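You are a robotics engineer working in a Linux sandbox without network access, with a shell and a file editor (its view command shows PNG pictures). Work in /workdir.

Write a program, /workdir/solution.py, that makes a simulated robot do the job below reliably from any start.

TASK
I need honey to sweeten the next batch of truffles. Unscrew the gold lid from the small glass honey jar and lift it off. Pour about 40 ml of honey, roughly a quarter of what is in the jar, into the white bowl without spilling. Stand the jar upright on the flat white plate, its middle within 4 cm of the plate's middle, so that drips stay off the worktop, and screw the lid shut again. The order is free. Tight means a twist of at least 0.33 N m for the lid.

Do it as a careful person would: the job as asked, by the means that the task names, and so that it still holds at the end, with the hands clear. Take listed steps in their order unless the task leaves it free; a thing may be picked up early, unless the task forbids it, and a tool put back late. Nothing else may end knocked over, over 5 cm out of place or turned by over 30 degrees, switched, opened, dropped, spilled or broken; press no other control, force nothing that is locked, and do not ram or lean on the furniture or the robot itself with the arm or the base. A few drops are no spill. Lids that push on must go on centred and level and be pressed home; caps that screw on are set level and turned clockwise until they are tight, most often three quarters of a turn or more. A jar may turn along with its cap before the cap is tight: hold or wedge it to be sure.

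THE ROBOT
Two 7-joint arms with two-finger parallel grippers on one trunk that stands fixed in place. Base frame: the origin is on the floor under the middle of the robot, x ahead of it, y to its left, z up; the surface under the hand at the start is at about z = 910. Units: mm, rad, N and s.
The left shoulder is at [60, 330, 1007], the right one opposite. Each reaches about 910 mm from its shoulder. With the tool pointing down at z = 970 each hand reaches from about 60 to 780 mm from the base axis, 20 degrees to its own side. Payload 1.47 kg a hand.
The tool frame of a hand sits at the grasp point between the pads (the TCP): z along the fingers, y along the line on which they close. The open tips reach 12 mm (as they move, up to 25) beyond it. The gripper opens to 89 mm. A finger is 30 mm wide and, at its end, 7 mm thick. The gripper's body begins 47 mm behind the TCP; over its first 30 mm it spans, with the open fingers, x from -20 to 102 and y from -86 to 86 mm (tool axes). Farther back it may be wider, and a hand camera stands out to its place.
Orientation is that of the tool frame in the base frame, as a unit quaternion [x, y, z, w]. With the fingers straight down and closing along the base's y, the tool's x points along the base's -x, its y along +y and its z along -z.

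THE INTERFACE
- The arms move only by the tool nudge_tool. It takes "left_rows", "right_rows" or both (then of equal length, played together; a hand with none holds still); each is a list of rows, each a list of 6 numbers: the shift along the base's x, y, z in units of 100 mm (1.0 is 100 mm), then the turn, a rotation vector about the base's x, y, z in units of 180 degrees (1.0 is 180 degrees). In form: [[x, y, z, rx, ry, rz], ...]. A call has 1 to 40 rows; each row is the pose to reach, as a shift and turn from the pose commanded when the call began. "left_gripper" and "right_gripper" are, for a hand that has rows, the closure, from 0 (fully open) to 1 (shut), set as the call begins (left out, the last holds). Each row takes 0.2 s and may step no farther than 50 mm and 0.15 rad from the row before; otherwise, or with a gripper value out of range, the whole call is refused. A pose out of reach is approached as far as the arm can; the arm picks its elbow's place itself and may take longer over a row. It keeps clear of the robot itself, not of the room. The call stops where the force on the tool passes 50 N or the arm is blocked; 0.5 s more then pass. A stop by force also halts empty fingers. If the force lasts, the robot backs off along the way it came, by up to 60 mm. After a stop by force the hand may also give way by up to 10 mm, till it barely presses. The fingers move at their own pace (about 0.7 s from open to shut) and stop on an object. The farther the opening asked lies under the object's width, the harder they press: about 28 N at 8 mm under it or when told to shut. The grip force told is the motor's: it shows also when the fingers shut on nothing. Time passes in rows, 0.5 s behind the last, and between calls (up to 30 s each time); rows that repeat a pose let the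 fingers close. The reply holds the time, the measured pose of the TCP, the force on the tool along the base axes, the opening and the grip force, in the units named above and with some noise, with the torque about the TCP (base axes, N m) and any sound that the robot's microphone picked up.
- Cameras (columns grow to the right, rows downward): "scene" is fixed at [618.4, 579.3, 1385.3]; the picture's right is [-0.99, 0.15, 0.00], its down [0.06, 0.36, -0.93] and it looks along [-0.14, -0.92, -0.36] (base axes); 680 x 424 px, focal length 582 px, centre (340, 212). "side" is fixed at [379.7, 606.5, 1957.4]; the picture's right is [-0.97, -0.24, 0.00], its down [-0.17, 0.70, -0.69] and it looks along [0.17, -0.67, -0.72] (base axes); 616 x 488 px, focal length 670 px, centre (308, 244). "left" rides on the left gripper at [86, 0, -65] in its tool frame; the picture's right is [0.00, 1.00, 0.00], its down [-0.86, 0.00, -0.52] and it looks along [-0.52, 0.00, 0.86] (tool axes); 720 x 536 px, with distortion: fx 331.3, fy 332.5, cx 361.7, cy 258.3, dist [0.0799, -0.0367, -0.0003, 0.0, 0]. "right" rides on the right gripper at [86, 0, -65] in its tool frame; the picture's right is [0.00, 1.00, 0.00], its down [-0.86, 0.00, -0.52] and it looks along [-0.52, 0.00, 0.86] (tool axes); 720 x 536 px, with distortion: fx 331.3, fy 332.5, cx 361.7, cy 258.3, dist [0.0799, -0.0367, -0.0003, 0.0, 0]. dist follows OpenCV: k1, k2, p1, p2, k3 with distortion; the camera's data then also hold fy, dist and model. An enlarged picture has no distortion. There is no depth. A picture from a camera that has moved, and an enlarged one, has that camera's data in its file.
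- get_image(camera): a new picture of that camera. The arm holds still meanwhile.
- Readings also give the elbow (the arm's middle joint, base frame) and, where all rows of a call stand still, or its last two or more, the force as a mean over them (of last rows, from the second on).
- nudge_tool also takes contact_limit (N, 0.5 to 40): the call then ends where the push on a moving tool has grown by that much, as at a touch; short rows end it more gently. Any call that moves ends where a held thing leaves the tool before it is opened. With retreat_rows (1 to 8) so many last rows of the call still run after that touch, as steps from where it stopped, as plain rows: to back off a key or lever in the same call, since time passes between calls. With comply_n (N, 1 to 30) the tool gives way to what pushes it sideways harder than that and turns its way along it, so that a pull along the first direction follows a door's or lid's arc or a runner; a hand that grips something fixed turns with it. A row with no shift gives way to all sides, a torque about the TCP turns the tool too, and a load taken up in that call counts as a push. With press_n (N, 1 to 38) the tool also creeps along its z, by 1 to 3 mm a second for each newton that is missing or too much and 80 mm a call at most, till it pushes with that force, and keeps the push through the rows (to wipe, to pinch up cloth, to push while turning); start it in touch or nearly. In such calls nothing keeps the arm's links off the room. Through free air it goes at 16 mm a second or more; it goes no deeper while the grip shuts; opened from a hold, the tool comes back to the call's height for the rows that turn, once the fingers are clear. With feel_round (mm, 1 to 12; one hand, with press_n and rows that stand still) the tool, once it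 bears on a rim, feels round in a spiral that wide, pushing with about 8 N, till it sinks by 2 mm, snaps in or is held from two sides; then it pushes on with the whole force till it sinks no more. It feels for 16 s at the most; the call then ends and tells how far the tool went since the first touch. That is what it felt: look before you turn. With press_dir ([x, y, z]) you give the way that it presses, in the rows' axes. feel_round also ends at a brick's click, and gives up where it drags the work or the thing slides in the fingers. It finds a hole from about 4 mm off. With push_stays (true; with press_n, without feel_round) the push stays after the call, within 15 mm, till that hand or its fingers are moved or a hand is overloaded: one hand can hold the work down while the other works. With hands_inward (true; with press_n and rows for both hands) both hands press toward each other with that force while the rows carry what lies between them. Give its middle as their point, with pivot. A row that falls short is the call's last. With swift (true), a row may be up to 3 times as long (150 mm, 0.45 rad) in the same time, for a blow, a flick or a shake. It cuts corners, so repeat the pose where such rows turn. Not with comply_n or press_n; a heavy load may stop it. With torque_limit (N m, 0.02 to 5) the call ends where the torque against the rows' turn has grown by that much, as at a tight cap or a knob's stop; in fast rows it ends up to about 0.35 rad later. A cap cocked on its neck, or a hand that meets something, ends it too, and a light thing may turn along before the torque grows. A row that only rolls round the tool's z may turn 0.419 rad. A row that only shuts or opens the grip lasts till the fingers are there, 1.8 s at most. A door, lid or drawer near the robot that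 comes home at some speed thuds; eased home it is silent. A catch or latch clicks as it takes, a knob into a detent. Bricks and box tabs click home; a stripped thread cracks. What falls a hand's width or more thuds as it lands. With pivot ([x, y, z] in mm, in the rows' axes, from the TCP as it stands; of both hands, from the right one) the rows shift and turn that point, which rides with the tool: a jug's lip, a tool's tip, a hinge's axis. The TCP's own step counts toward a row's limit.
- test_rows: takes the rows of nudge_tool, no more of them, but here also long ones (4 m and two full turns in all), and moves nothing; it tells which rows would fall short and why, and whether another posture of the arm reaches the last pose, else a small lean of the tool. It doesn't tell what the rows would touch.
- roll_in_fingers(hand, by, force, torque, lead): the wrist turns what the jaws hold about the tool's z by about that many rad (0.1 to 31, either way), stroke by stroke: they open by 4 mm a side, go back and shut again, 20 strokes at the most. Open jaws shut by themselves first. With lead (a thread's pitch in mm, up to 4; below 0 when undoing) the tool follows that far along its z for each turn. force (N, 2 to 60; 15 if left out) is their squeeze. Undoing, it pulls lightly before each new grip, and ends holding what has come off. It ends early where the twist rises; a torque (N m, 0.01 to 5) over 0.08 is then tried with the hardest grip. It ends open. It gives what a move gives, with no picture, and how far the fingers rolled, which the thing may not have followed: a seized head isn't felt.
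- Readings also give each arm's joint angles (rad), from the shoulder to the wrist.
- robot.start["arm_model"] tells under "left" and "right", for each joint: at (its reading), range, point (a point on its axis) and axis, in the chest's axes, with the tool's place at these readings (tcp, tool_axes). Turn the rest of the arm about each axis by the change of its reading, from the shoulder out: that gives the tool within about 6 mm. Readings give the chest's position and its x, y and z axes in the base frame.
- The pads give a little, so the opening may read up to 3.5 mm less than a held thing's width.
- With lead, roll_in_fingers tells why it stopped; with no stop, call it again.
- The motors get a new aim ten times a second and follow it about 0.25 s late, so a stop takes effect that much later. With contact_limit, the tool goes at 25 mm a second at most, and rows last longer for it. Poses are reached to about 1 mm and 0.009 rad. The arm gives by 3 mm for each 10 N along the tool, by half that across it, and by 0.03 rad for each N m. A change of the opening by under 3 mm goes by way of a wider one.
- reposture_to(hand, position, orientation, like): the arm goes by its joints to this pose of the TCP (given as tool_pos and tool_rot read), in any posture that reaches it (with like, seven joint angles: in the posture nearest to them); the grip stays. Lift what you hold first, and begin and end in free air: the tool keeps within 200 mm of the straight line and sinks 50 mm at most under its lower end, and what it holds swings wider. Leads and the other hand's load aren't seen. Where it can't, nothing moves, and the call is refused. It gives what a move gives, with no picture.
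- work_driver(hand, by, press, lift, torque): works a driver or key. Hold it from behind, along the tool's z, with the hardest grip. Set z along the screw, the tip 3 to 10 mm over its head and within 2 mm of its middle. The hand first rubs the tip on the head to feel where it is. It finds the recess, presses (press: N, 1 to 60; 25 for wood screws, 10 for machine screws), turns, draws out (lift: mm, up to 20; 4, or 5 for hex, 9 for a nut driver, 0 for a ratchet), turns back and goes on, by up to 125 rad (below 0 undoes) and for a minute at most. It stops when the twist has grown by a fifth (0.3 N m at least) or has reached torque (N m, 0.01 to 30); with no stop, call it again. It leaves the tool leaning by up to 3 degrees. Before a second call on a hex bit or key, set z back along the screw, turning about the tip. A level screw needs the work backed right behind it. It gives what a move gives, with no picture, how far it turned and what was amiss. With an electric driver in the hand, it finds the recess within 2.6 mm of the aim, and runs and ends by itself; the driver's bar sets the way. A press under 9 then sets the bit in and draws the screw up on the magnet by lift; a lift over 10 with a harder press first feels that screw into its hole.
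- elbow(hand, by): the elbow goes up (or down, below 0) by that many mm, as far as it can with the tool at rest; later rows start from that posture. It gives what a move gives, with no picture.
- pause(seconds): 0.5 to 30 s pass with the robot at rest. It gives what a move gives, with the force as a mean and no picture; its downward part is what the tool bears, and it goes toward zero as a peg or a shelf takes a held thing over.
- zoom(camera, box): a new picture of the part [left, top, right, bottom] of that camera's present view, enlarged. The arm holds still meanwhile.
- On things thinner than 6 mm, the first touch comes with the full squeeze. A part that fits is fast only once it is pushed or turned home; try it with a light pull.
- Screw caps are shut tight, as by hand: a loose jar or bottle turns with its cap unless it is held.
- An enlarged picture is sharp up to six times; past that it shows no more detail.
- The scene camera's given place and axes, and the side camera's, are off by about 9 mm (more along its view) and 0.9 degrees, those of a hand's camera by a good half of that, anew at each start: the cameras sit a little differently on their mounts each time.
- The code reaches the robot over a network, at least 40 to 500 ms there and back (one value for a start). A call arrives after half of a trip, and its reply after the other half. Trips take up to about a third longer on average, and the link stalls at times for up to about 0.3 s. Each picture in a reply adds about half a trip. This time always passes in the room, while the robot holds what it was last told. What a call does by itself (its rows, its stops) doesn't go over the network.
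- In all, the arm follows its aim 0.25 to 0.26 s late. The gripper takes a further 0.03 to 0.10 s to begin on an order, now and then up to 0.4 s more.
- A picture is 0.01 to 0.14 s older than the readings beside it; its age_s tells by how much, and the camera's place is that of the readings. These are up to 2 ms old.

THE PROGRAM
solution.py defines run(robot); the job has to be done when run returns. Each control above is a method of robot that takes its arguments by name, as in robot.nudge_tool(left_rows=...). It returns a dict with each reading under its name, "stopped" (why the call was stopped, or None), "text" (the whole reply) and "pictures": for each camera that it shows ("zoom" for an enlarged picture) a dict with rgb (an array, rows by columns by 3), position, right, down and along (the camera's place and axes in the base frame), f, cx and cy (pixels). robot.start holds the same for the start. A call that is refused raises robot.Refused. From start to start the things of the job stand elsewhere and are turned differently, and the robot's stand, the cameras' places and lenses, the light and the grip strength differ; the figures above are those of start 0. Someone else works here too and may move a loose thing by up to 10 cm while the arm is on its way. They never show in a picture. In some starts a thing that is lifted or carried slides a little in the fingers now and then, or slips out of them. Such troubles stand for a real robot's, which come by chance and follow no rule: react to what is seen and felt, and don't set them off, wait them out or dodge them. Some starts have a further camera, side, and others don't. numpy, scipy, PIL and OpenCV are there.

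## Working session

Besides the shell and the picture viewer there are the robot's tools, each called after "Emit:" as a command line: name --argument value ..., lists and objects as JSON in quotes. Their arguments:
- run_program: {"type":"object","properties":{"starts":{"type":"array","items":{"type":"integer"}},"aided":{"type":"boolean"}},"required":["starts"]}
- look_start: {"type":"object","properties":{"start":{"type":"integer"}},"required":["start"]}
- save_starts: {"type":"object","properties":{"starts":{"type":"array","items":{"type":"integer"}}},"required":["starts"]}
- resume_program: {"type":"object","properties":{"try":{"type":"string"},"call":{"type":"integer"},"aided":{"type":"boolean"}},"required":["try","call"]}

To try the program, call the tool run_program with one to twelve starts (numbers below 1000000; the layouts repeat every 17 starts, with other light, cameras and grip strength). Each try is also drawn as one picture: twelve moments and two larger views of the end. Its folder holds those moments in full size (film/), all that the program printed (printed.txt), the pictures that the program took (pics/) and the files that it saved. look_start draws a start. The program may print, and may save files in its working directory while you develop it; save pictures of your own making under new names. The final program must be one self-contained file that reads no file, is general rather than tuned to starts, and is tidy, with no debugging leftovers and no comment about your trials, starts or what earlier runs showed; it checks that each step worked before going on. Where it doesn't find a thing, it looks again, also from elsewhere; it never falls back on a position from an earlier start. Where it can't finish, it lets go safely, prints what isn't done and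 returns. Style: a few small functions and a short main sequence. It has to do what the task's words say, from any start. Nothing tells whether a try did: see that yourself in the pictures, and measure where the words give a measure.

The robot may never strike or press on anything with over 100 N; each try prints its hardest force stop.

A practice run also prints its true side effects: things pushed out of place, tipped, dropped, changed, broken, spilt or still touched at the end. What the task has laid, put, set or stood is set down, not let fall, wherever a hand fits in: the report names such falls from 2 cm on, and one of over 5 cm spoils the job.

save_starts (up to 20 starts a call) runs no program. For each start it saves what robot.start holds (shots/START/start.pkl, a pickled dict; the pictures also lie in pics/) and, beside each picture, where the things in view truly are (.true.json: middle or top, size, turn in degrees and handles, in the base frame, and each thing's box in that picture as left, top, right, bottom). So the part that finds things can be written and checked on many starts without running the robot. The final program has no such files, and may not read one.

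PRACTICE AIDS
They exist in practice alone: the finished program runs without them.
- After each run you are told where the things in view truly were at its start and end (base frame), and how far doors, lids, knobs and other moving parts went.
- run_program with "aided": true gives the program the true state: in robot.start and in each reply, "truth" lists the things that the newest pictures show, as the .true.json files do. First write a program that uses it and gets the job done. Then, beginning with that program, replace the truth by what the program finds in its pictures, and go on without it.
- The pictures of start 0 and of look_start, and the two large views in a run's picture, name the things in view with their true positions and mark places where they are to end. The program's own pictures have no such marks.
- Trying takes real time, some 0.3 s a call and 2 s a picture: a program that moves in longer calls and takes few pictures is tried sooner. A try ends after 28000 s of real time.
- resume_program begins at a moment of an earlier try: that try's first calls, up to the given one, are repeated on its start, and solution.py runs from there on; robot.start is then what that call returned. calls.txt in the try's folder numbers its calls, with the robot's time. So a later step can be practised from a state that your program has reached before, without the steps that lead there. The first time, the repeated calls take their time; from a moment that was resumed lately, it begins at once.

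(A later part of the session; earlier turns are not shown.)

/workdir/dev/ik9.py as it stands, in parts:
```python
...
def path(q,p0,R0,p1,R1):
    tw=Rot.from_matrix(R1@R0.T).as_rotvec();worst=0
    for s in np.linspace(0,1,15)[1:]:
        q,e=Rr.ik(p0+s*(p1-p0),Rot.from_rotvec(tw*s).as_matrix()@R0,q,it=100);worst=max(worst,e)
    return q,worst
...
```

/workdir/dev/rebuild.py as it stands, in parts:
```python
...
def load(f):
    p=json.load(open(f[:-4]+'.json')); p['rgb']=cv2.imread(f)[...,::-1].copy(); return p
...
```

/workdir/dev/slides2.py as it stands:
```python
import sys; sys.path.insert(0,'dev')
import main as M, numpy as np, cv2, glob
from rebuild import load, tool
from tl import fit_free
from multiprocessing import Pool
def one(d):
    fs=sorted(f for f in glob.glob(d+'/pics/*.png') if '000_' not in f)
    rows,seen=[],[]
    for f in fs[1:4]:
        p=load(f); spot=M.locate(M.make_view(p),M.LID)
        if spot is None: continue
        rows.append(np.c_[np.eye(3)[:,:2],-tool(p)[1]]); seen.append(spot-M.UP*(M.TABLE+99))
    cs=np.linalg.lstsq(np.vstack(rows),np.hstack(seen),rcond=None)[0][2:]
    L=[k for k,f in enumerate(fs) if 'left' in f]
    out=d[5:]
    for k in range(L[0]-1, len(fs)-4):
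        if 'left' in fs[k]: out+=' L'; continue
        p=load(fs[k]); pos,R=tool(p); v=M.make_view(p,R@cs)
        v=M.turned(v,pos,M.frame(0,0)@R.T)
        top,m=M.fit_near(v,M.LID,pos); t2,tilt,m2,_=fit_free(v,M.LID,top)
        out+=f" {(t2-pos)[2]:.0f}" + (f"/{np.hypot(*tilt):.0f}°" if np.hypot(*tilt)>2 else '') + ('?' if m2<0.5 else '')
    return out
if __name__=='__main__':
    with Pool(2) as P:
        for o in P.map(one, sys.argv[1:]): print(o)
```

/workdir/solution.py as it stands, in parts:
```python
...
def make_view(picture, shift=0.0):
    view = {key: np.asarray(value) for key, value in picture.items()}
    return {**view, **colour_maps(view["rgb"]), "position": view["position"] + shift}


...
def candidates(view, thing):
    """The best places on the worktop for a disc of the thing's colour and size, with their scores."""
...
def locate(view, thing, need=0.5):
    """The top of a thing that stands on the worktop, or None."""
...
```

View /workdir/runs/051_start173/film.png

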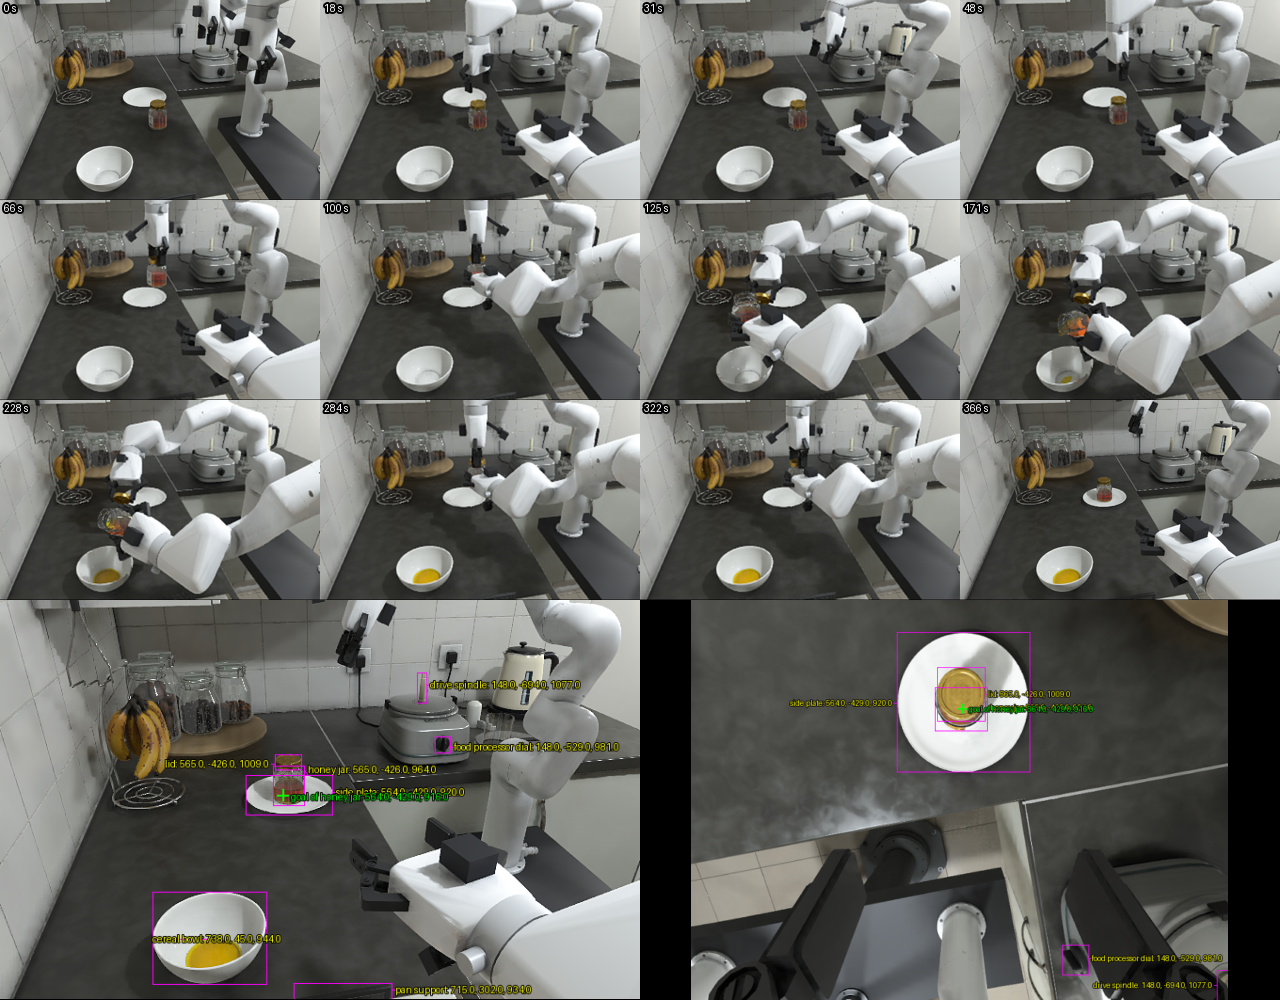

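View /workdir/runs/051_start176/film.png

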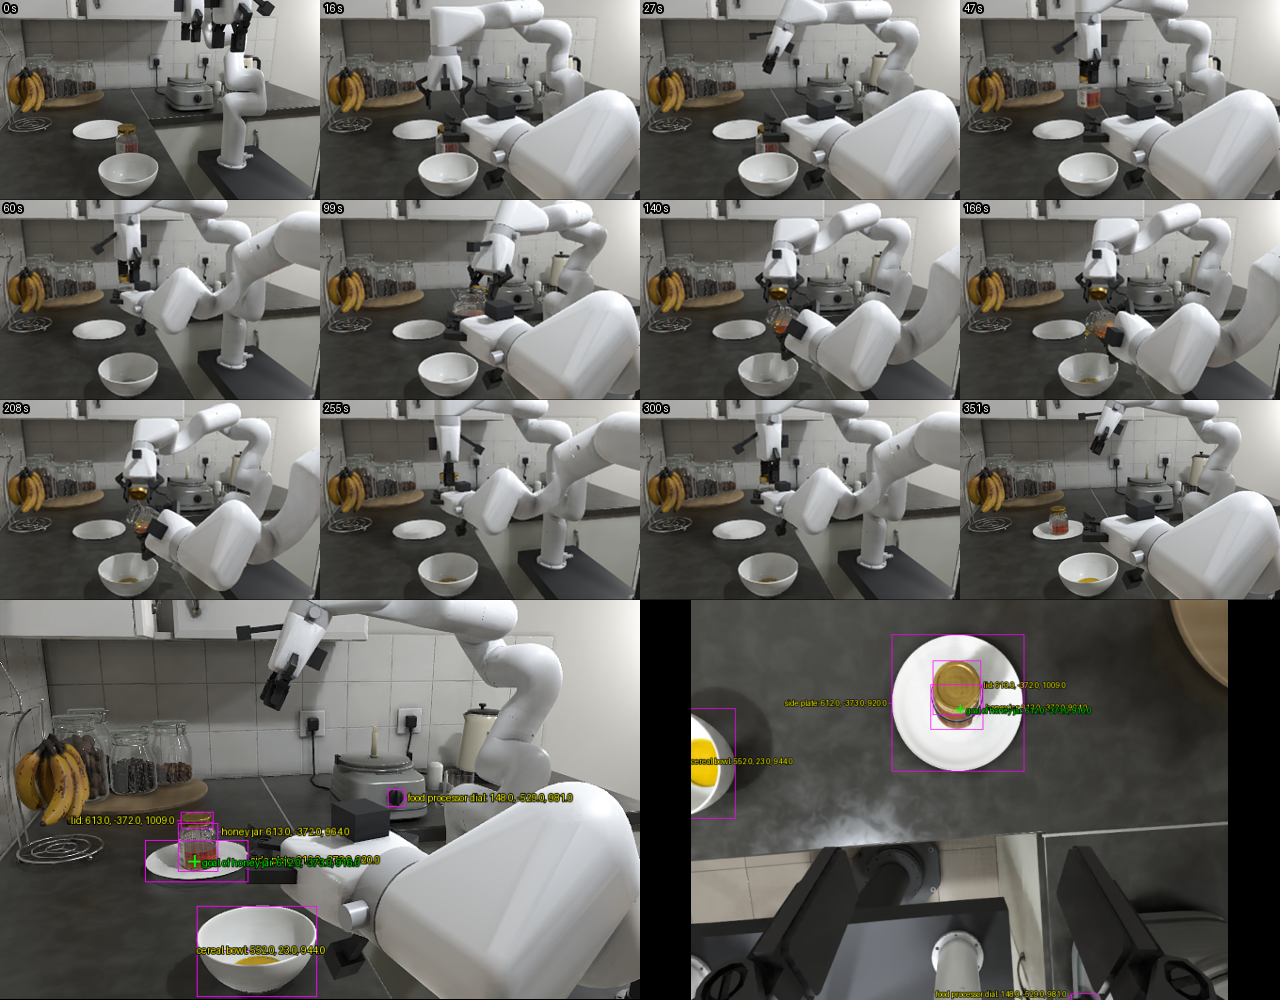

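```bash
cd /workdir && ls runs/051_start173/pics | grep png | head -50 | tr '\n' ' '; echo; ls runs/051_start174/pics | grep png | head -20 | tr '\n' ' '; cat dev/mont.py
```

```text
000_left.png 000_right.png 000_scene.png 000_side.png 005_right.png 008_right.png 010_right.png 013_right.png 015_right.png 018_right.png 023_right.png 025_right.png 028_right.png 038_right.png 041_right.png 043_right.png 050_right.png 056_right.png 060_right.png 061_left.png 062_left.png 068_right.png 077_right.png 080_right.png 084_right.png 087_right.png 091_right.png 094_right.png 098_right.png 111_left.png 112_right.png 114_right.png 121_right.png 122_left.png 124_right.png 125_left.png 128_right.png 129_left.png 133_right.png 141_right.png 150_right.png 155_right.png 158_right.png 
000_left.png 000_right.png 000_scene.png 000_side.png 005_right.png 008_right.png 010_right.png 013_right.png 015_right.png 017_right.png 020_right.png 022_right.png 025_right.png 029_right.png 032_right.png 034_right.png 041_right.png 048_right.png 054_right.png 055_left.png import sys,cv2,numpy as np
def mont(files,out,cols,w=None):
    ims=[cv2.imread(f) for f in files]
    w=w or ims[0].shape[1]
    h=max(int(i.shape[0]*w/i.shape[1]) for i in ims)
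    T=[]
    for f,i in zip(files,ims):
        r=cv2.resize(i,(w,int(i.shape[0]*w/i.shape[1])),interpolation=cv2.INTER_AREA)
        t=np.zeros((h,w,3),np.uint8);t[:r.shape[0]]=r
        cv2.putText(t,f[-34:],(3,14),0,0.45,(0,255,0),1)
        T.append(t)
    while len(T)%cols:T.append(np.zeros((h,w,3),np.uint8))
    cv2.imwrite(out,np.vstack([np.hstack(T[i:i+cols]) for i in range(0,len(T),cols)]))
if __name__=='__main__':
    mont(sys.argv[4:],sys.argv[1],int(sys.argv[2]),int(sys.argv[3]))
```

```bash
cd /workdir && P=runs/051_start174/pics && python dev/mont.py /tmp/m174.png 4 400 $P/000_right.png $P/000_left.png $P/005_right.png $P/008_right.png $P/010_right.png $P/013_right.png $P/015_right.png $P/017_right.png && cat > /tmp/chk174.py <<'E'
import sys, json, numpy as np, cv2
sys.path.insert(0,'/workdir')
import solution as S
for n in ['000_right','000_left','005_right','008_right','010_right','013_right','015_right','017_right','020_right']:
    p='/workdir/runs/051_start174/pics/'+n
    d=json.load(open(p+'.json'))
    d['rgb']=cv2.imread(p+'.png')[...,::-1].copy()
    try:
        v=S.make_view(d)
        print(n, np.round(v['position']), S.locate(v,S.LID), [ (np.round(g),round(float(s),2)) for g,s in S.candidates(v,S.LID)][:1])
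    except Exception as e:
        print(n,'ERR',e, list(d))
E
python /tmp/chk174.py
```

```text
000_right [ 329. -499. 1296.] None [(array([ 773., -428., 1009.]), 0.67)]
000_left [ 231.  -42. 1253.] None [(array([ 764., -560., 1009.]), 0.29)]
005_right [ 527. -256. 1264.] None [(array([ 647., -296., 1009.]), 0.73)]
008_right [ 491.  -60. 1254.] None [(array([ 641., -275., 1009.]), 0.36)]
010_right [ 494. -468. 1264.] None [(array([ 647., -314., 1009.]), 0.57)]
013_right [ 591. -184. 1238.] [ 662.97050266 -298.09965136  995.65620789] [(array([ 656., -290., 1009.]), 1.0)]
015_right [ 735. -295. 1140.] [ 654.9467635  -297.03945887  997.10971599] [(array([ 665., -299., 1009.]), 0.98)]
017_right [ 683. -217. 1135.] [ 655.39673437 -304.17934552  996.05572764] [(array([ 659., -293., 1009.]), 1.0)]
020_right [ 691. -374. 1136.] [ 661.20227244 -294.03588459  996.7892494 ] [(array([ 665., -302., 1009.]), 0.98)]
```

View /tmp/m174.png

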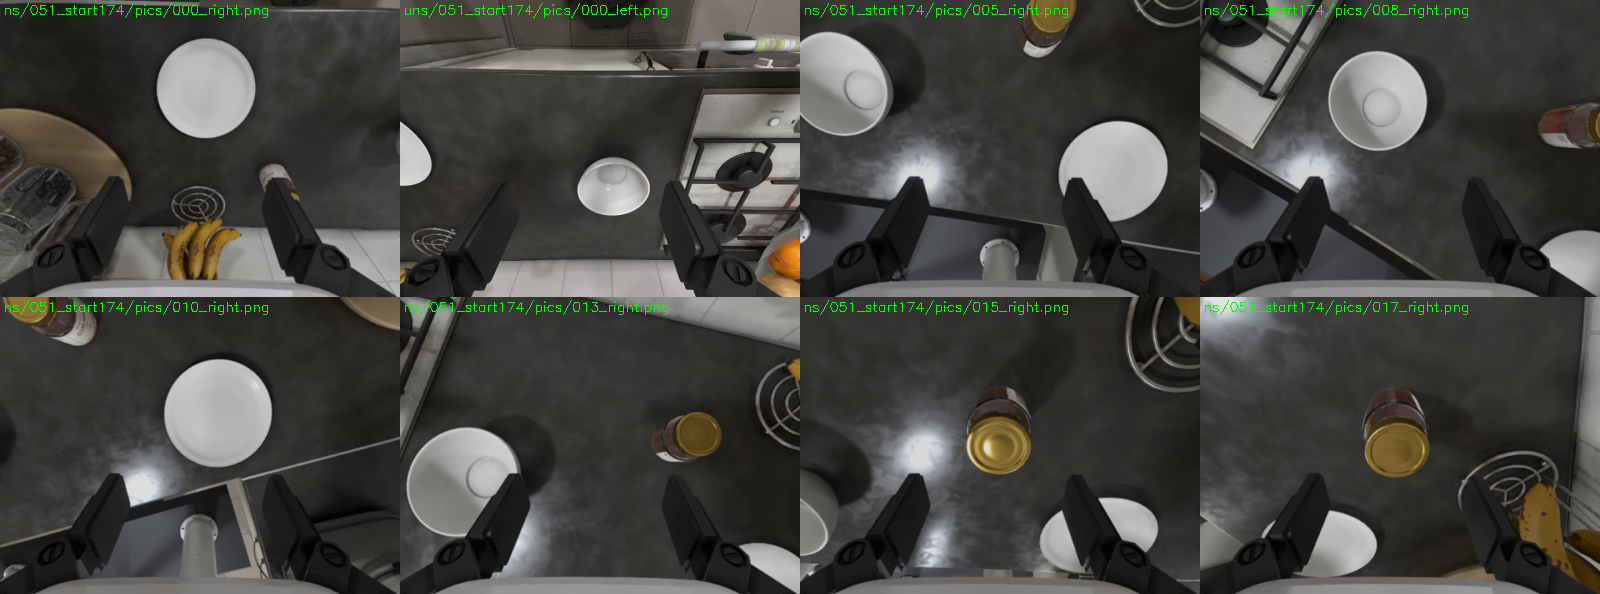

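Emit:
run_program --starts '[177,178,179,180,181,182,183,184,185,186,187,188]'

```text
start 177: the program ran to its end; ended at 383 s after 137 calls; force stops 0; side effects: none; picture: runs/052_start177/film.png
truly, at the start (base frame, mm): honey jar middle [335.0, -434.0, 958.0], turned -105.0 degrees; cereal bowl middle [626.0, -335.0, 944.0], turned -116.0 degrees; side plate top [440.0, -592.0, 916.0], turned -90.0 degrees; lid middle [335.0, -434.0, 1002.0], turned -105.0 degrees; side plate middle [440.0, -592.0, 920.0], turned -90.0 degrees; spark button middle [385.0, 199.0, 920.0], slid to -0.0 (shut 0.0, open 3.0); small burner cap middle [515.0, 194.0, 938.0], turned -90.0 degrees; front right hob knob middle [387.0, 263.0, 927.0], turned to 0.0 degrees (shut 0.0, open 160.0)
truly, at the end (base frame, mm): honey jar middle [443.0, -595.0, 964.0], turned -114.0 degrees; cereal bowl middle [626.0, -335.0, 944.0], turned -116.0 degrees; side plate top [440.0, -592.0, 916.0], turned -90.0 degrees; pan support middle [615.0, 202.0, 934.0], turned -90.0 degrees; lid middle [443.0, -595.0, 1009.0], turned -58.0 degrees; orange middle [680.0, 318.0, 1007.0], turned 30.0 degrees; large burner cap middle [715.0, 194.0, 938.0], turned -90.0 degrees; orange middle [638.0, 377.0, 1004.0], turned -44.0 degrees; butternut squash middle [787.0, 349.0, 1067.0], turned -26.0 degrees; orange middle [747.0, 343.0, 996.0], turned 51.0 degrees; side plate middle [440.0, -592.0, 920.0], turned -90.0 degrees; green apple middle [707.0, 395.0, 991.0], turned -94.0 degrees; glass fruit bowl middle [710.0, 388.0, 985.0], turned -90.0 degrees; pan support middle [615.0, 488.0, 934.0], turned -90.0 degrees; food processor dial middle [48.0, -629.0, 981.0],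 turned to 0.0 degrees (shut 0.0, open 60.0); oven timer dial middle [306.0, 245.0, 781.0], turned to 0.0 degrees (shut 0.0, open 270.0)
truly, parts that move: spark button slides from 0 (shut) to 3 (open) mm: -0 at the start, -0 to -0 on the way, -0 at the end; front right hob knob turns from 0 (shut) to 160 (open) degrees: 0 at the start, 0 to 0 on the way, 0 at the end; back right hob knob turns from 0 (shut) to 160 (open) degrees: 0 at the start, 0 to 0 on the way, 0 at the end; back left hob knob turns from 0 (shut) to 160 (open) degrees: 0 at the start, 0 to 0 on the way, 0 at the end; walnut jar lid turns from 0 (shut) to 150 (open) degrees: -0 at the start, -0 to -0 on the way, -0 at the end; raisin jar lid turns from 0 (shut) to 150 (open) degrees: -0 at the start, -0 to -0 on the way, -0 at the end; food processor dial turns from 0 (shut) to 60 (open) degrees: 0 at the start, 0 to 0 on the way, 0 at the end; oven timer dial turns from 0 (shut) to 270 (open) degrees: 0 at the start, 0 to 0 on the way, 0 at the end
Poured about 42 ml of honey

start 178: the program ran to its end; ended at 297 s after 113 calls; force stops 0; side effects: none; picture: runs/052_start178/film.png
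truly, at the start (base frame, mm): honey jar middle [678.0, -222.0, 958.0], turned 48.0 degrees; cereal bowl middle [669.0, -22.0, 944.0], turned 89.0 degrees; side plate top [444.0, -423.0, 916.0], turned -81.0 degrees; small burner cap middle [565.0, 294.0, 938.0], turned -90.0 degrees; spark button middle [435.0, 299.0, 920.0], slid to -0.0 (shut 0.0, open 3.0); front right hob knob middle [437.0, 363.0, 927.0], turned to 0.0 degrees (shut 0.0, open 160.0); pan support middle [665.0, 302.0, 934.0], turned -90.0 degrees; lid middle [678.0, -222.0, 1002.0], turned 48.0 degrees; side plate middle [444.0, -423.0, 920.0], turned -81.0 degrees; back right hob knob middle [437.0, 419.0, 927.0], turned to 0.0 degrees (shut 0.0, open 160.0)
truly, at the end (base frame, mm): honey jar middle [447.0, -423.0, 964.0], turned 24.0 degrees; cereal bowl middle [669.0, -22.0, 944.0], turned 89.0 degrees; side plate top [444.0, -423.0, 916.0], turned -81.0 degrees; lid middle [447.0, -423.0, 1009.0], turned 83.0 degrees; small burner cap middle [565.0, 294.0, 938.0], turned -90.0 degrees; spark button middle [435.0, 299.0, 920.0], slid to -0.0 (shut 0.0, open 3.0); pan support middle [665.0, 302.0, 934.0], turned -90.0 degrees; front right hob knob middle [437.0, 363.0, 927.0], turned to 0.0 degrees (shut 0.0, open 160.0); side plate middle [444.0, -423.0, 920.0], turned -81.0 degrees; large burner cap middle [765.0, 294.0, 938.0], turned -90.0 degrees; back right hob knob middle [437.0, 419.0, 927.0], turned to 0.0 degrees (shut 0.0, open 160.0); orange middle [730.0, 419.0, 1007.0], turned 30.0 degrees; orange middle [688.0, 477.0, 1004.0], turned -44.0 degrees; back left hob knob middle [437.0, 475.0, 927.0], turned to 0.0 degrees (shut 0.0, open 160.0); food processor dial middle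 [98.0, -529.0, 981.0], turned to 0.0 degrees (shut 0.0, open 60.0); green apple middle [741.0, 496.0, 1050.0], turned -65.0 degrees
truly, parts that move: spark button slides from 0 (shut) to 3 (open) mm: -0 at the start, -0 to -0 on the way, -0 at the end; front right hob knob turns from 0 (shut) to 160 (open) degrees: 0 at the start, 0 to 0 on the way, 0 at the end; back right hob knob turns from 0 (shut) to 160 (open) degrees: 0 at the start, 0 to 0 on the way, 0 at the end; food processor dial turns from 0 (shut) to 60 (open) degrees: 0 at the start, 0 to 0 on the way, 0 at the end; drive spindle turns from 0 (shut) to 360 (open) degrees: -0 at the start, -0 to -0 on the way, -0 at the end; back left hob knob turns from 0 (shut) to 160 (open) degrees: 0 at the start, 0 to 0 on the way, 0 at the end
Poured about 40 ml of honey

start 179: the program ran to its end; ended at 328 s after 113 calls; force stops 0; side effects: none; picture: runs/052_start179/film.png
truly, at the start (base frame, mm): honey jar middle [703.0, -160.0, 958.0], turned -143.0 degrees; cereal bowl middle [524.0, -163.0, 944.0], turned 175.0 degrees; side plate top [495.0, -429.0, 916.0], turned 30.0 degrees; food processor dial middle [148.0, -529.0, 981.0], turned to 0.0 degrees (shut 0.0, open 60.0); spark button middle [485.0, 299.0, 920.0], slid to -0.0 (shut 0.0, open 3.0); side plate middle [495.0, -429.0, 920.0], turned 30.0 degrees; small burner cap middle [615.0, 294.0, 938.0], turned -90.0 degrees; front right hob knob middle [487.0, 363.0, 927.0], turned to 0.0 degrees (shut 0.0, open 160.0); lid middle [703.0, -160.0, 1002.0], turned -143.0 degrees
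truly, at the end (base frame, mm): honey jar middle [498.0, -431.0, 964.0], turned 179.0 degrees; cereal bowl middle [524.0, -163.0, 944.0], turned 175.0 degrees; side plate top [495.0, -429.0, 916.0], turned 30.0 degrees; lid middle [498.0, -431.0, 1009.0], turned 162.0 degrees; small burner cap middle [615.0, 294.0, 938.0], turned -90.0 degrees; pan support middle [715.0, 302.0, 934.0], turned -90.0 degrees; side plate middle [495.0, -429.0, 920.0], turned 30.0 degrees; food processor dial middle [148.0, -529.0, 981.0], turned to 0.0 degrees (shut 0.0, open 60.0); drive spindle middle [148.0, -694.0, 1077.0], turned to -0.0 degrees (shut 0.0, open 360.0)
truly, parts that move: food processor dial turns from 0 (shut) to 60 (open) degrees: 0 at the start, 0 to 0 on the way, 0 at the end; spark button slides from 0 (shut) to 3 (open) mm: -0 at the start, -0 to -0 on the way, -0 at the end; front right hob knob turns from 0 (shut) to 160 (open) degrees: 0 at the start, 0 to 0 on the way, 0 at the end; back right hob knob turns from 0 (shut) to 160 (open) degrees: 0 at the start, 0 to 0 on the way, 0 at the end; back left hob knob turns from 0 (shut) to 160 (open) degrees: 0 at the start, 0 to 0 on the way, 0 at the end; oven timer dial turns from 0 (shut) to 270 (open) degrees: 0 at the start, 0 to 0 on the way, 0 at the end; front left hob knob turns from 0 (shut) to 160 (open) degrees: 0 at the start, 0 to 0 on the way, 0 at the end; drive spindle turns from 0 (shut) to 360 (open) degrees: -0 at the start, -0 to -0 on the way, -0 at the end
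Poured about 42 ml of honey

start 180: the program ran to its end; ended at 315 s after 115 calls; force stops 0; side effects: none; picture: runs/052_start180/film.png
truly, at the start (base frame, mm): honey jar middle [622.0, -242.0, 958.0], turned 108.0 degrees; cereal bowl middle [480.0, -29.0, 944.0], turned -163.0 degrees; side plate top [588.0, -415.0, 916.0], turned -86.0 degrees; food processor dial middle [148.0, -529.0, 981.0], turned to 0.0 degrees (shut 0.0, open 60.0); lid middle [622.0, -242.0, 1002.0], turned 108.0 degrees
truly, at the end (base frame, mm): honey jar middle [590.0, -414.0, 964.0], turned 91.0 degrees; cereal bowl middle [480.0, -29.0, 944.0], turned -163.0 degrees; side plate top [588.0, -415.0, 916.0], turned -86.0 degrees; lid middle [590.0, -414.0, 1009.0], turned 149.0 degrees; pan support middle [715.0, 302.0, 934.0], turned -90.0 degrees; side plate middle [588.0, -415.0, 920.0], turned -86.0 degrees; food processor dial middle [148.0, -529.0, 981.0], turned to 0.0 degrees (shut 0.0, open 60.0)
truly, parts that move: food processor dial turns from 0 (shut) to 60 (open) degrees: 0 at the start, 0 to 0 on the way, 0 at the end; spark button slides from 0 (shut) to 3 (open) mm: -0 at the start, -0 to -0 on the way, -0 at the end; front right hob knob turns from 0 (shut) to 160 (open) degrees: 0 at the start, 0 to 0 on the way, 0 at the end; back right hob knob turns from 0 (shut) to 160 (open) degrees: 0 at the start, 0 to 0 on the way, 0 at the end; back left hob knob turns from 0 (shut) to 160 (open) degrees: 0 at the start, 0 to 0 on the way, 0 at the end; oven timer dial turns from 0 (shut) to 270 (open) degrees: 0 at the start, 0 to 0 on the way, 0 at the end
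Poured about 40 ml of honey

start 181: the program ran to its end; ended at 315 s after 114 calls; force stops 0; side effects: none; picture: runs/052_start181/film.png
truly, at the start (base frame, mm): honey jar middle [730.0, -232.0, 958.0], turned 160.0 degrees; cereal bowl middle [594.0, -33.0, 944.0], turned 16.0 degrees; side plate top [540.0, -483.0, 916.0], turned -90.0 degrees; small burner cap middle [615.0, 294.0, 938.0], turned -90.0 degrees; food processor dial middle [148.0, -529.0, 981.0], turned to 0.0 degrees (shut 0.0, open 60.0); spark button middle [485.0, 299.0, 920.0], slid to -0.0 (shut 0.0, open 3.0); lid middle [730.0, -232.0, 1002.0], turned 160.0 degrees; pan support middle [715.0, 302.0, 934.0], turned -90.0 degrees; front right hob knob middle [487.0, 363.0, 927.0], turned to 0.0 degrees (shut 0.0, open 160.0); side plate middle [540.0, -483.0, 920.0], turned -90.0 degrees
truly, at the end (base frame, mm): honey jar middle [544.0, -485.0, 964.0], turned 121.0 degrees; cereal bowl middle [594.0, -33.0, 944.0], turned 16.0 degrees; side plate top [540.0, -483.0, 916.0], turned -90.0 degrees; lid middle [544.0, -485.0, 1009.0], turned -178.0 degrees; small burner cap middle [615.0, 294.0, 938.0], turned -90.0 degrees; spark button middle [485.0, 299.0, 920.0], slid to -0.0 (shut 0.0, open 3.0); front right hob knob middle [487.0, 363.0, 927.0], turned to 0.0 degrees (shut 0.0, open 160.0); pan support middle [715.0, 302.0, 934.0], turned -90.0 degrees; side plate middle [540.0, -483.0, 920.0], turned -90.0 degrees; back right hob knob middle [487.0, 419.0, 927.0], turned to 0.0 degrees (shut 0.0, open 160.0); large burner cap middle [815.0, 294.0, 938.0], turned -90.0 degrees; food processor dial middle [148.0, -529.0, 981.0], turned to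 0.0 degrees (shut 0.0, open 60.0); back left hob knob middle [487.0, 475.0, 927.0], turned to 0.0 degrees (shut 0.0, open 160.0); orange middle [780.0, 418.0, 1007.0], turned 30.0 degrees; drive spindle middle [148.0, -694.0, 1077.0], turned to -0.0 degrees (shut 0.0, open 360.0); orange middle [738.0, 477.0, 1004.0], turned -44.0 degrees
truly, parts that move: food processor dial turns from 0 (shut) to 60 (open) degrees: 0 at the start, 0 to 0 on the way, 0 at the end; spark button slides from 0 (shut) to 3 (open) mm: -0 at the start, -0 to -0 on the way, -0 at the end; front right hob knob turns from 0 (shut) to 160 (open) degrees: 0 at the start, 0 to 0 on the way, 0 at the end; back right hob knob turns from 0 (shut) to 160 (open) degrees: 0 at the start, 0 to 0 on the way, 0 at the end; back left hob knob turns from 0 (shut) to 160 (open) degrees: 0 at the start, 0 to 0 on the way, 0 at the end; front left hob knob turns from 0 (shut) to 160 (open) degrees: 0 at the start, 0 to 0 on the way, 0 at the end; drive spindle turns from 0 (shut) to 360 (open) degrees: -0 at the start, -0 to -0 on the way, -0 at the end
Poured about 42 ml of honey

start 182: the program ran to its end; ended at 304 s after 114 calls; force stops 0; side effects: none; picture: runs/052_start182/film.png
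truly, at the start (base frame, mm): honey jar middle [447.0, -173.0, 958.0], turned 10.0 degrees; cereal bowl middle [754.0, -77.0, 944.0], turned -14.0 degrees; side plate top [469.0, -379.0, 916.0], turned -81.0 degrees; lid middle [447.0, -173.0, 1002.0], turned 10.0 degrees; spark button middle [435.0, 299.0, 920.0], slid to -0.0 (shut 0.0, open 3.0)
truly, at the end (base frame, mm): honey jar middle [470.0, -382.0, 964.0], turned -22.0 degrees; cereal bowl middle [754.0, -77.0, 944.0], turned -14.0 degrees; side plate top [469.0, -379.0, 916.0], turned -81.0 degrees; lid middle [470.0, -382.0, 1009.0], turned 49.0 degrees; small burner cap middle [565.0, 294.0, 938.0], turned -90.0 degrees; spark button middle [435.0, 299.0, 920.0], slid to -0.0 (shut 0.0, open 3.0); pan support middle [665.0, 302.0, 934.0], turned -90.0 degrees; front right hob knob middle [437.0, 363.0, 927.0], turned to 0.0 degrees (shut 0.0, open 160.0); side plate middle [469.0, -379.0, 920.0], turned -81.0 degrees; large burner cap middle [765.0, 294.0, 938.0], turned -90.0 degrees; back right hob knob middle [437.0, 419.0, 927.0], turned to 0.0 degrees (shut 0.0, open 160.0); orange middle [730.0, 418.0, 1007.0], turned 30.0 degrees; orange middle [688.0, 477.0, 1004.0], turned -44.0 degrees; back left hob knob middle [437.0, 475.0, 927.0], turned to 0.0 degrees (shut 0.0, open 160.0); green apple middle [741.0, 496.0, 1050.0], turned -65.0 degrees; butternut squash middle [837.0, 449.0, 1067.0], turned -26.0 degrees
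truly, parts that move: spark button slides from 0 (shut) to 3 (open) mm: -0 at the start, -0 to -0 on the way, -0 at the end; front right hob knob turns from 0 (shut) to 160 (open) degrees: 0 at the start, 0 to 0 on the way, 0 at the end; back right hob knob turns from 0 (shut) to 160 (open) degrees: 0 at the start, 0 to 0 on the way, 0 at the end; back left hob knob turns from 0 (shut) to 160 (open) degrees: 0 at the start, 0 to 0 on the way, 0 at the end; food processor dial turns from 0 (shut) to 60 (open) degrees: 0 at the start, 0 to 0 on the way, 0 at the end
Poured about 45 ml of honey

start 183: the program ran to its end; ended at 293 s after 112 calls; force stops 0; side effects: none; picture: runs/052_start183/film.png
truly, at the start (base frame, mm): honey jar middle [647.0, -144.0, 958.0], turned 28.0 degrees; cereal bowl middle [486.0, 33.0, 944.0], turned 118.0 degrees; side plate top [536.0, -353.0, 916.0], turned -119.0 degrees; spark button middle [435.0, 299.0, 920.0], slid to -0.0 (shut 0.0, open 3.0); small burner cap middle [565.0, 294.0, 938.0], turned -90.0 degrees; lid middle [647.0, -144.0, 1002.0], turned 28.0 degrees; front right hob knob middle [437.0, 363.0, 927.0], turned to 0.0 degrees (shut 0.0, open 160.0); back right hob knob middle [437.0, 419.0, 927.0], turned to 0.0 degrees (shut 0.0, open 160.0); pan support middle [665.0, 302.0, 934.0], turned -90.0 degrees; side plate middle [536.0, -353.0, 920.0], turned -119.0 degrees
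truly, at the end (base frame, mm): honey jar middle [537.0, -356.0, 964.0], turned 11.0 degrees; cereal bowl middle [486.0, 33.0, 944.0], turned 118.0 degrees; side plate top [536.0, -353.0, 916.0], turned -119.0 degrees; lid middle [537.0, -356.0, 1009.0], turned -83.0 degrees; pan support middle [665.0, 302.0, 934.0], turned -90.0 degrees; side plate middle [536.0, -353.0, 920.0], turned -119.0 degrees; wire masher middle [875.0, -378.0, 1328.0], turned -90.0 degrees
truly, parts that move: spark button slides from 0 (shut) to 3 (open) mm: -0 at the start, -0 to -0 on the way, -0 at the end; front right hob knob turns from 0 (shut) to 160 (open) degrees: 0 at the start, 0 to 0 on the way, 0 at the end; back right hob knob turns from 0 (shut) to 160 (open) degrees: 0 at the start, 0 to 0 on the way, 0 at the end; back left hob knob turns from 0 (shut) to 160 (open) degrees: 0 at the start, 0 to 0 on the way, 0 at the end; food processor dial turns from 0 (shut) to 60 (open) degrees: 0 at the start, 0 to 0 on the way, 0 at the end
Poured about 39 ml of honey

start 184: the program ran to its end; ended at 325 s after 123 calls; force stops 0; side effects: none; picture: runs/052_start184/film.png
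truly, at the start (base frame, mm): honey jar middle [443.0, -270.0, 958.0], turned 35.0 degrees; cereal bowl middle [578.0, -52.0, 944.0], turned -15.0 degrees; side plate top [540.0, -458.0, 916.0], turned -90.0 degrees; lid middle [443.0, -270.0, 1002.0], turned 35.0 degrees; food processor dial middle [148.0, -529.0, 981.0], turned to 0.0 degrees (shut 0.0, open 60.0); drive spindle middle [148.0, -694.0, 1077.0], turned to -0.0 degrees (shut 0.0, open 360.0); food processor base middle [148.0, -666.0, 982.0], turned 180.0 degrees; spark button middle [485.0, 299.0, 920.0], slid to -0.0 (shut 0.0, open 3.0)
truly, at the end (base frame, mm): honey jar middle [542.0, -456.0, 964.0], turned -3.0 degrees; cereal bowl middle [578.0, -52.0, 944.0], turned -15.0 degrees; side plate top [540.0, -458.0, 916.0], turned -90.0 degrees; lid middle [542.0, -456.0, 1009.0], turned 66.0 degrees; small burner cap middle [615.0, 294.0, 938.0], turned -90.0 degrees; spark button middle [485.0, 299.0, 920.0], slid to -0.0 (shut 0.0, open 3.0); front right hob knob middle [487.0, 363.0, 927.0], turned to 0.0 degrees (shut 0.0, open 160.0); pan support middle [715.0, 302.0, 934.0], turned -90.0 degrees; side plate middle [540.0, -458.0, 920.0], turned -90.0 degrees; back right hob knob middle [487.0, 419.0, 927.0], turned to 0.0 degrees (shut 0.0, open 160.0); large burner cap middle [815.0, 294.0, 938.0], turned -90.0 degrees; back left hob knob middle [487.0, 475.0, 927.0], turned to 0.0 degrees (shut 0.0, open 160.0); orange middle [780.0, 418.0, 1007.0], turned 30.0 degrees; food processor dial middle [148.0, -529.0, 981.0], turned to 0.0 degrees (shut 0.0, open 60.0); orange middle [738.0, 477.0, 1004.0], turned -44.0 degrees; drive spindle middle [148.0, -694.0, 1077.0], turned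 to -0.0 degrees (shut 0.0, open 360.0)
truly, parts that move: food processor dial turns from 0 (shut) to 60 (open) degrees: 0 at the start, 0 to 0 on the way, 0 at the end; drive spindle turns from 0 (shut) to 360 (open) degrees: -0 at the start, -0 to -0 on the way, -0 at the end; spark button slides from 0 (shut) to 3 (open) mm: -0 at the start, -0 to -0 on the way, -0 at the end; front right hob knob turns from 0 (shut) to 160 (open) degrees: 0 at the start, 0 to 0 on the way, 0 at the end; back right hob knob turns from 0 (shut) to 160 (open) degrees: 0 at the start, 0 to 0 on the way, 0 at the end; back left hob knob turns from 0 (shut) to 160 (open) degrees: 0 at the start, 0 to 0 on the way, 0 at the end; oven timer dial turns from 0 (shut) to 270 (open) degrees: 0 at the start, 0 to 0 on the way, 0 at the end; front left hob knob turns from 0 (shut) to 160 (open) degrees: 0 at the start, 0 to 0 on the way, 0 at the end
Poured about 35 ml of honey

start 185: the program ran to its end; ended at 303 s after 115 calls; force stops 0; side effects: none; picture: runs/052_start185/film.png
truly, at the start (base frame, mm): honey jar middle [725.0, -85.0, 958.0], turned 54.0 degrees; cereal bowl middle [477.0, -50.0, 944.0], turned 132.0 degrees; side plate top [583.0, -388.0, 916.0], turned 11.0 degrees; spark button middle [485.0, 299.0, 920.0], slid to -0.0 (shut 0.0, open 3.0); front right hob knob middle [487.0, 363.0, 927.0], turned to 0.0 degrees (shut 0.0, open 160.0); small burner cap middle [615.0, 294.0, 938.0], turned -90.0 degrees; food processor dial middle [148.0, -529.0, 981.0], turned to 0.0 degrees (shut 0.0, open 60.0); back right hob knob middle [487.0, 419.0, 927.0], turned to 0.0 degrees (shut 0.0, open 160.0); lid middle [725.0, -85.0, 1002.0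], turned 54.0 degrees; side plate middle [583.0, -388.0, 920.0], turned 11.0 degrees
truly, at the end (base frame, mm): honey jar middle [586.0, -391.0, 964.0], turned 9.0 degrees; cereal bowl middle [477.0, -50.0, 944.0], turned 132.0 degrees; side plate top [583.0, -388.0, 916.0], turned 11.0 degrees; lid middle [586.0, -391.0, 1009.0], turned 64.0 degrees; small burner cap middle [615.0, 294.0, 938.0], turned -90.0 degrees; spark button middle [485.0, 299.0, 920.0], slid to -0.0 (shut 0.0, open 3.0); front right hob knob middle [487.0, 363.0, 927.0], turned to 0.0 degrees (shut 0.0, open 160.0); pan support middle [715.0, 302.0, 934.0], turned -90.0 degrees; side plate middle [583.0, -388.0, 920.0], turned 11.0 degrees; large burner cap middle [815.0, 294.0, 938.0], turned -90.0 degrees; orange middle [780.0, 418.0, 1007.0], turned 30.0 degrees; food processor dial middle [148.0, -529.0, 981.0], turned to 0.0 degrees (shut 0.0, open 60.0)
truly, parts that move: spark button slides from 0 (shut) to 3 (open) mm: -0 at the start, -0 to -0 on the way, -0 at the end; front right hob knob turns from 0 (shut) to 160 (open) degrees: 0 at the start, 0 to 0 on the way, 0 at the end; food processor dial turns from 0 (shut) to 60 (open) degrees: 0 at the start, 0 to 0 on the way, 0 at the end; back right hob knob turns from 0 (shut) to 160 (open) degrees: 0 at the start, 0 to 0 on the way, 0 at the end; back left hob knob turns from 0 (shut) to 160 (open) degrees: 0 at the start, 0 to 0 on the way, 0 at the end; oven timer dial turns from 0 (shut) to 270 (open) degrees: 0 at the start, 0 to 0 on the way, 0 at the end; front left hob knob turns from 0 (shut) to 160 (open) degrees: 0 at the start, 0 to 0 on the way, 0 at the end
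Poured about 40 ml of honey

start 186: the program ran to its end; ended at 308 s after 111 calls; force stops 0; side effects: none; picture: runs/052_start186/film.png
truly, at the start (base frame, mm): honey jar middle [690.0, -237.0, 958.0], turned -60.0 degrees; cereal bowl middle [682.0, -45.0, 944.0], turned 160.0 degrees; side plate top [445.0, -353.0, 916.0], turned 81.0 degrees; small burner cap middle [565.0, 294.0, 938.0], turned -90.0 degrees; spark button middle [435.0, 299.0, 920.0], slid to -0.0 (shut 0.0, open 3.0); lid middle [690.0, -237.0, 1002.0], turned -60.0 degrees
truly, at the end (base frame, mm): honey jar middle [447.0, -354.0, 964.0], turned -78.0 degrees; cereal bowl middle [682.0, -45.0, 944.0], turned 160.0 degrees; side plate top [445.0, -353.0, 916.0], turned 81.0 degrees; lid middle [447.0, -354.0, 1009.0], turned -9.0 degrees; small burner cap middle [565.0, 294.0, 938.0], turned -90.0 degrees; pan support middle [665.0, 302.0, 934.0], turned -90.0 degrees; front right hob knob middle [437.0, 363.0, 927.0], turned to 0.0 degrees (shut 0.0, open 160.0); side plate middle [445.0, -353.0, 920.0], turned 81.0 degrees; large burner cap middle [765.0, 294.0, 938.0], turned -90.0 degrees; back right hob knob middle [437.0, 419.0, 927.0], turned to 0.0 degrees (shut 0.0, open 160.0); orange middle [730.0, 418.0, 1007.0], turned 30.0 degrees; orange middle [688.0, 477.0, 1004.0], turned -44.0 degrees; back left hob knob middle [437.0, 475.0, 927.0], turned to 0.0 degrees (shut 0.0, open 160.0); green apple middle [741.0, 496.0, 1050.0], turned -65.0 degrees; butternut squash middle [837.0, 449.0, 1067.0], turned -26.0 degrees; orange middle [797.0, 443.0, 996.0], turned 51.0 degrees
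truly, parts that move: spark button slides from 0 (shut) to 3 (open) mm: -0 at the start, -0 to -0 on the way, -0 at the end; front right hob knob turns from 0 (shut) to 160 (open) degrees: 0 at the start, 0 to 0 on the way, 0 at the end; back right hob knob turns from 0 (shut) to 160 (open) degrees: 0 at the start, 0 to 0 on the way, 0 at the end; back left hob knob turns from 0 (shut) to 160 (open) degrees: 0 at the start, 0 to 0 on the way, 0 at the end; food processor dial turns from 0 (shut) to 60 (open) degrees: 0 at the start, 0 to 0 on the way, 0 at the end
Poured about 41 ml of honey

start 187: the program ran to its end; ended at 343 s after 118 calls; force stops 0; side effects: none; picture: runs/052_start187/film.png
truly, at the start (base frame, mm): honey jar middle [549.0, -85.0, 958.0], turned 98.0 degrees; cereal bowl middle [729.0, -58.0, 944.0], turned -101.0 degrees; side plate top [621.0, -382.0, 916.0], turned 32.0 degrees; lid middle [549.0, -85.0, 1002.0], turned 98.0 degrees; spark button middle [485.0, 299.0, 920.0], slid to -0.0 (shut 0.0, open 3.0); front right hob knob middle [487.0, 363.0, 927.0], turned to 0.0 degrees (shut 0.0, open 160.0); small burner cap middle [615.0, 294.0, 938.0], turned -90.0 degrees; back right hob knob middle [487.0, 419.0, 927.0], turned to 0.0 degrees (shut 0.0, open 160.0)
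truly, at the end (base frame, mm): honey jar middle [623.0, -384.0, 964.0], turned 71.0 degrees; cereal bowl middle [729.0, -58.0, 944.0], turned -101.0 degrees; side plate top [621.0, -382.0, 916.0], turned 32.0 degrees; lid middle [623.0, -384.0, 1009.0], turned 146.0 degrees; pan support middle [715.0, 302.0, 934.0], turned -90.0 degrees; side plate middle [621.0, -382.0, 920.0], turned 32.0 degrees
truly, parts that move: spark button slides from 0 (shut) to 3 (open) mm: -0 at the start, -0 to -0 on the way, -0 at the end; front right hob knob turns from 0 (shut) to 160 (open) degrees: 0 at the start, 0 to 0 on the way, 0 at the end; back right hob knob turns from 0 (shut) to 160 (open) degrees: 0 at the start, 0 to 0 on the way, 0 at the end; back left hob knob turns from 0 (shut) to 160 (open) degrees: 0 at the start, 0 to 0 on the way, 0 at the end; oven timer dial turns from 0 (shut) to 270 (open) degrees: 0 at the start, 0 to 0 on the way, 0 at the end; front left hob knob turns from 0 (shut) to 160 (open) degrees: 0 at the start, 0 to 0 on the way, 0 at the end; food processor dial turns from 0 (shut) to 60 (open) degrees: 0 at the start, 0 to 0 on the way, 0 at the end
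Poured about 44 ml of honey

start 188: the program ran to its end; ended at 327 s after 119 calls; force stops 0; side effects: none; picture: runs/052_start188/film.png
truly, at the start (base frame, mm): honey jar middle [466.0, -222.0, 958.0], turned 89.0 degrees; cereal bowl middle [694.0, -143.0, 944.0], turned -170.0 degrees; side plate top [576.0, -410.0, 916.0], turned -165.0 degrees; lid middle [466.0, -222.0, 1002.0], turned 89.0 degrees; food processor dial middle [148.0, -529.0, 981.0], turned to 0.0 degrees (shut 0.0, open 60.0)
truly, at the end (base frame, mm): honey jar middle [575.0, -408.0, 964.0], turned 66.0 degrees; cereal bowl middle [694.0, -143.0, 944.0], turned -170.0 degrees; side plate top [576.0, -410.0, 916.0], turned -165.0 degrees; lid middle [575.0, -408.0, 1009.0], turned 127.0 degrees; small burner cap middle [615.0, 294.0, 938.0], turned -90.0 degrees; pan support middle [715.0, 302.0, 934.0], turned -90.0 degrees; side plate middle [576.0, -410.0, 920.0], turned -165.0 degrees; large burner cap middle [815.0, 294.0, 938.0], turned -90.0 degrees; orange middle [780.0, 419.0, 1007.0], turned 30.0 degrees; orange middle [738.0, 477.0, 1004.0], turned -44.0 degrees; food processor dial middle [148.0, -529.0, 981.0], turned to 0.0 degrees (shut 0.0, open 60.0)
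truly, parts that move: food processor dial turns from 0 (shut) to 60 (open) degrees: 0 at the start, 0 to 0 on the way, 0 at the end; spark button slides from 0 (shut) to 3 (open) mm: -0 at the start, -0 to -0 on the way, -0 at the end; front right hob knob turns from 0 (shut) to 160 (open) degrees: 0 at the start, 0 to 0 on the way, 0 at the end; back right hob knob turns from 0 (shut) to 160 (open) degrees: 0 at the start, 0 to 0 on the way, 0 at the end; back left hob knob turns from 0 (shut) to 160 (open) degrees: 0 at the start, 0 to 0 on the way, 0 at the end; oven timer dial turns from 0 (shut) to 270 (open) degrees: 0 at the start, 0 to 0 on the way, 0 at the end
Poured about 45 ml of honey
```

```bash
cd /workdir && python dev/slides2.py runs/052_start1*; for s in 177 178 179 180 181 182 183 184 185 186 187 188; do echo -n "$s rolls: "; awk '{ if ($4=="roll_in_fingers") printf "#%s %.1fs  ", $1, $2-p; p=$2 }' runs/052_start$s/calls.txt; echo; done; for s in 177 184; do echo "== $s"; awk '{printf "%s:%s%s ", $1, int($2), ($4=="get_image"?"I":($4=="nudge_tool"?"":substr($4,1,4)))}' runs/052_start$s/calls.txt; echo; done
```

```text
052_start177 -2 L L -1 -2/2° -2/2° -2/2° -2/2° -1 -1/2° -2/2° L 8/4° 8/4° 9/4° L 8/3° L 9/3° L 10 -3 L -2
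052_start178 0 L L -0 -0 -0 -0 -0 -0 -0 -0 L 0 -0 -0 L -1
052_start179 -1 L L -0 -1 -1 -1 -1 -1 -1 -1 L -1 -1 -1 L -2/3°
052_start180 -2 L L -3/2° -3 -3 -3 -3 -3 -3 -3 L -3 -3 -3 L -3 L -3
052_start181 -1 L L -1 -1 -1 -1 -1 -1 -1 -1 L -1 -1 -1 L -1
052_start182 -2 L L -2 -2 -2 -2 -2 -2 -2 -2 L -2 -2 -2 L -2
052_start183 -2 L L -2 -2 -2 -2 -2 -2 -2 -2 L -0 -0 -0 L -1
052_start184 -1 L L -1 10/3° 10/4° 10/3° 10/4° 11/4° 10/3° 10/3° L 11/4° 11/4° 11/4° L 11/4° L 10 -3 L -3
052_start185 -1 L L -2/3° -1 -1 -1 -1 -1 -1 -1 L -1 -1 -1 L -1 L -5/5°
052_start186 -2 L L -2 -2 -2 -2 -2 -2 -2 -2 L -2 -2 -2 L -2
052_start187 -2 L L -2 0 -0 0 0 -0 0 -0 L 7/4° 7/4° 7/3° L 5 -4 L -5
052_start188 -2 L L 1 0 0 0 0 0 0 0 L 1 1 1 L 1 L -0
177 rolls: #46 22.3s  #110 18.9s  #115 11.4s  
178 rolls: #34 22.5s  #87 18.7s  #91 11.9s  
179 rolls: #35 23.8s  #87 28.6s  #91 11.7s  
180 rolls: #34 22.3s  #89 19.3s  #93 11.9s  
181 rolls: #35 22.6s  #88 19.0s  #92 11.9s  
182 rolls: #35 22.5s  #88 19.5s  #92 12.0s  
183 rolls: #34 22.3s  #86 30.2s  #90 11.9s  
184 rolls: #34 22.4s  #97 18.7s  #101 11.6s  
185 rolls: #34 22.3s  #89 19.2s  #93 12.1s  
186 rolls: #34 22.6s  #85 19.1s  #89 12.1s  
187 rolls: #34 22.7s  #92 19.5s  #96 12.5s  
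188 rolls: #35 22.1s  #93 19.6s  #97 11.5s  
== 177
1:5repo 2:8repo 3:10 4:10I 5:12 6:12I 7:14 8:14I 9:17 10:17I 11:21 12:21I 13:24 14:24I 15:25 16:26 17:28 18:28I 19:30 20:30I 21:33 22:33I 23:35 24:37 25:39 26:41 27:42 28:43 29:44I 30:46 31:46I 32:49 33:49I 34:51 35:53 36:64 37:67 38:67I 39:70 40:70 41:74 42:76 43:77 44:77I 45:79 46:101roll 47:101I 48:102I 49:105I 50:110 51:113 52:118 53:118I 54:121 55:123 56:128 57:130 58:132 59:163paus 60:163I 61:165 62:168paus 63:168I 64:169 65:173paus 66:173I 67:174 68:177paus 69:177I 70:179 71:182paus 72:182I 73:183 74:186paus 75:187I 76:188 77:191paus 78:191I 79:193 80:196paus 81:198 82:228paus 83:230 84:232 85:236 86:237 87:240 88:244 89:244I 90:246I 91:248 92:248I 93:250 94:251 95:252 96:252I 97:253I 98:270 99:270I 100:270I 101:290 102:290I 103:291I 104:294 105:294I 106:295 107:297 108:297I 109:297I 110:316roll 111:317 112:318I 113:320 114:321 115:333roll 116:334 117:336 118:337 119:338 120:338I 121:340 122:341 123:342 124:344 125:346 126:352 127:369 128:369I 129:373 130:375 131:377 132:379 133:379I 134:380 135:380I 136:381 137:383 
== 184
1:5repo 2:8repo 3:10 4:10I 5:12 6:12I 7:14 8:14I 9:16 10:16I 11:20 12:20I 13:23 14:23I 15:24 16:26 17:27 18:27I 19:29 20:29I 21:32 22:33I 23:35 24:36 25:41 26:43 27:44I 28:47 29:50 30:52 31:53 32:53I 33:54 34:77roll 35:77I 36:77I 37:80I 38:86 39:89 40:93 41:93I 42:96 43:97 44:99 45:101 46:103 47:133paus 48:133I 49:135 50:138paus 51:138I 52:140 53:143paus 54:143I 55:144 56:147paus 57:147I 58:149 59:152paus 60:152I 61:153 62:156paus 63:156I 64:157 65:161paus 66:161I 67:162 68:165paus 69:166 70:197paus 71:199 72:201 73:203 74:204 75:207 76:211 77:211I 78:213I 79:215 80:215I 81:216 82:217 83:218 84:219 85:221 86:221I 87:222I 88:241 89:242I 90:242I 91:245 92:246I 93:247 94:248 95:249I 96:249I 97:268roll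 98:269 99:269I 100:272 101:283roll 102:285 103:287 104:288 105:289 106:289I 107:290 108:292 109:293 110:294 111:297 112:303 113:312 114:312I 115:316 116:318 117:319 118:321 119:321I 120:322 121:322I 122:324 123:325 
```

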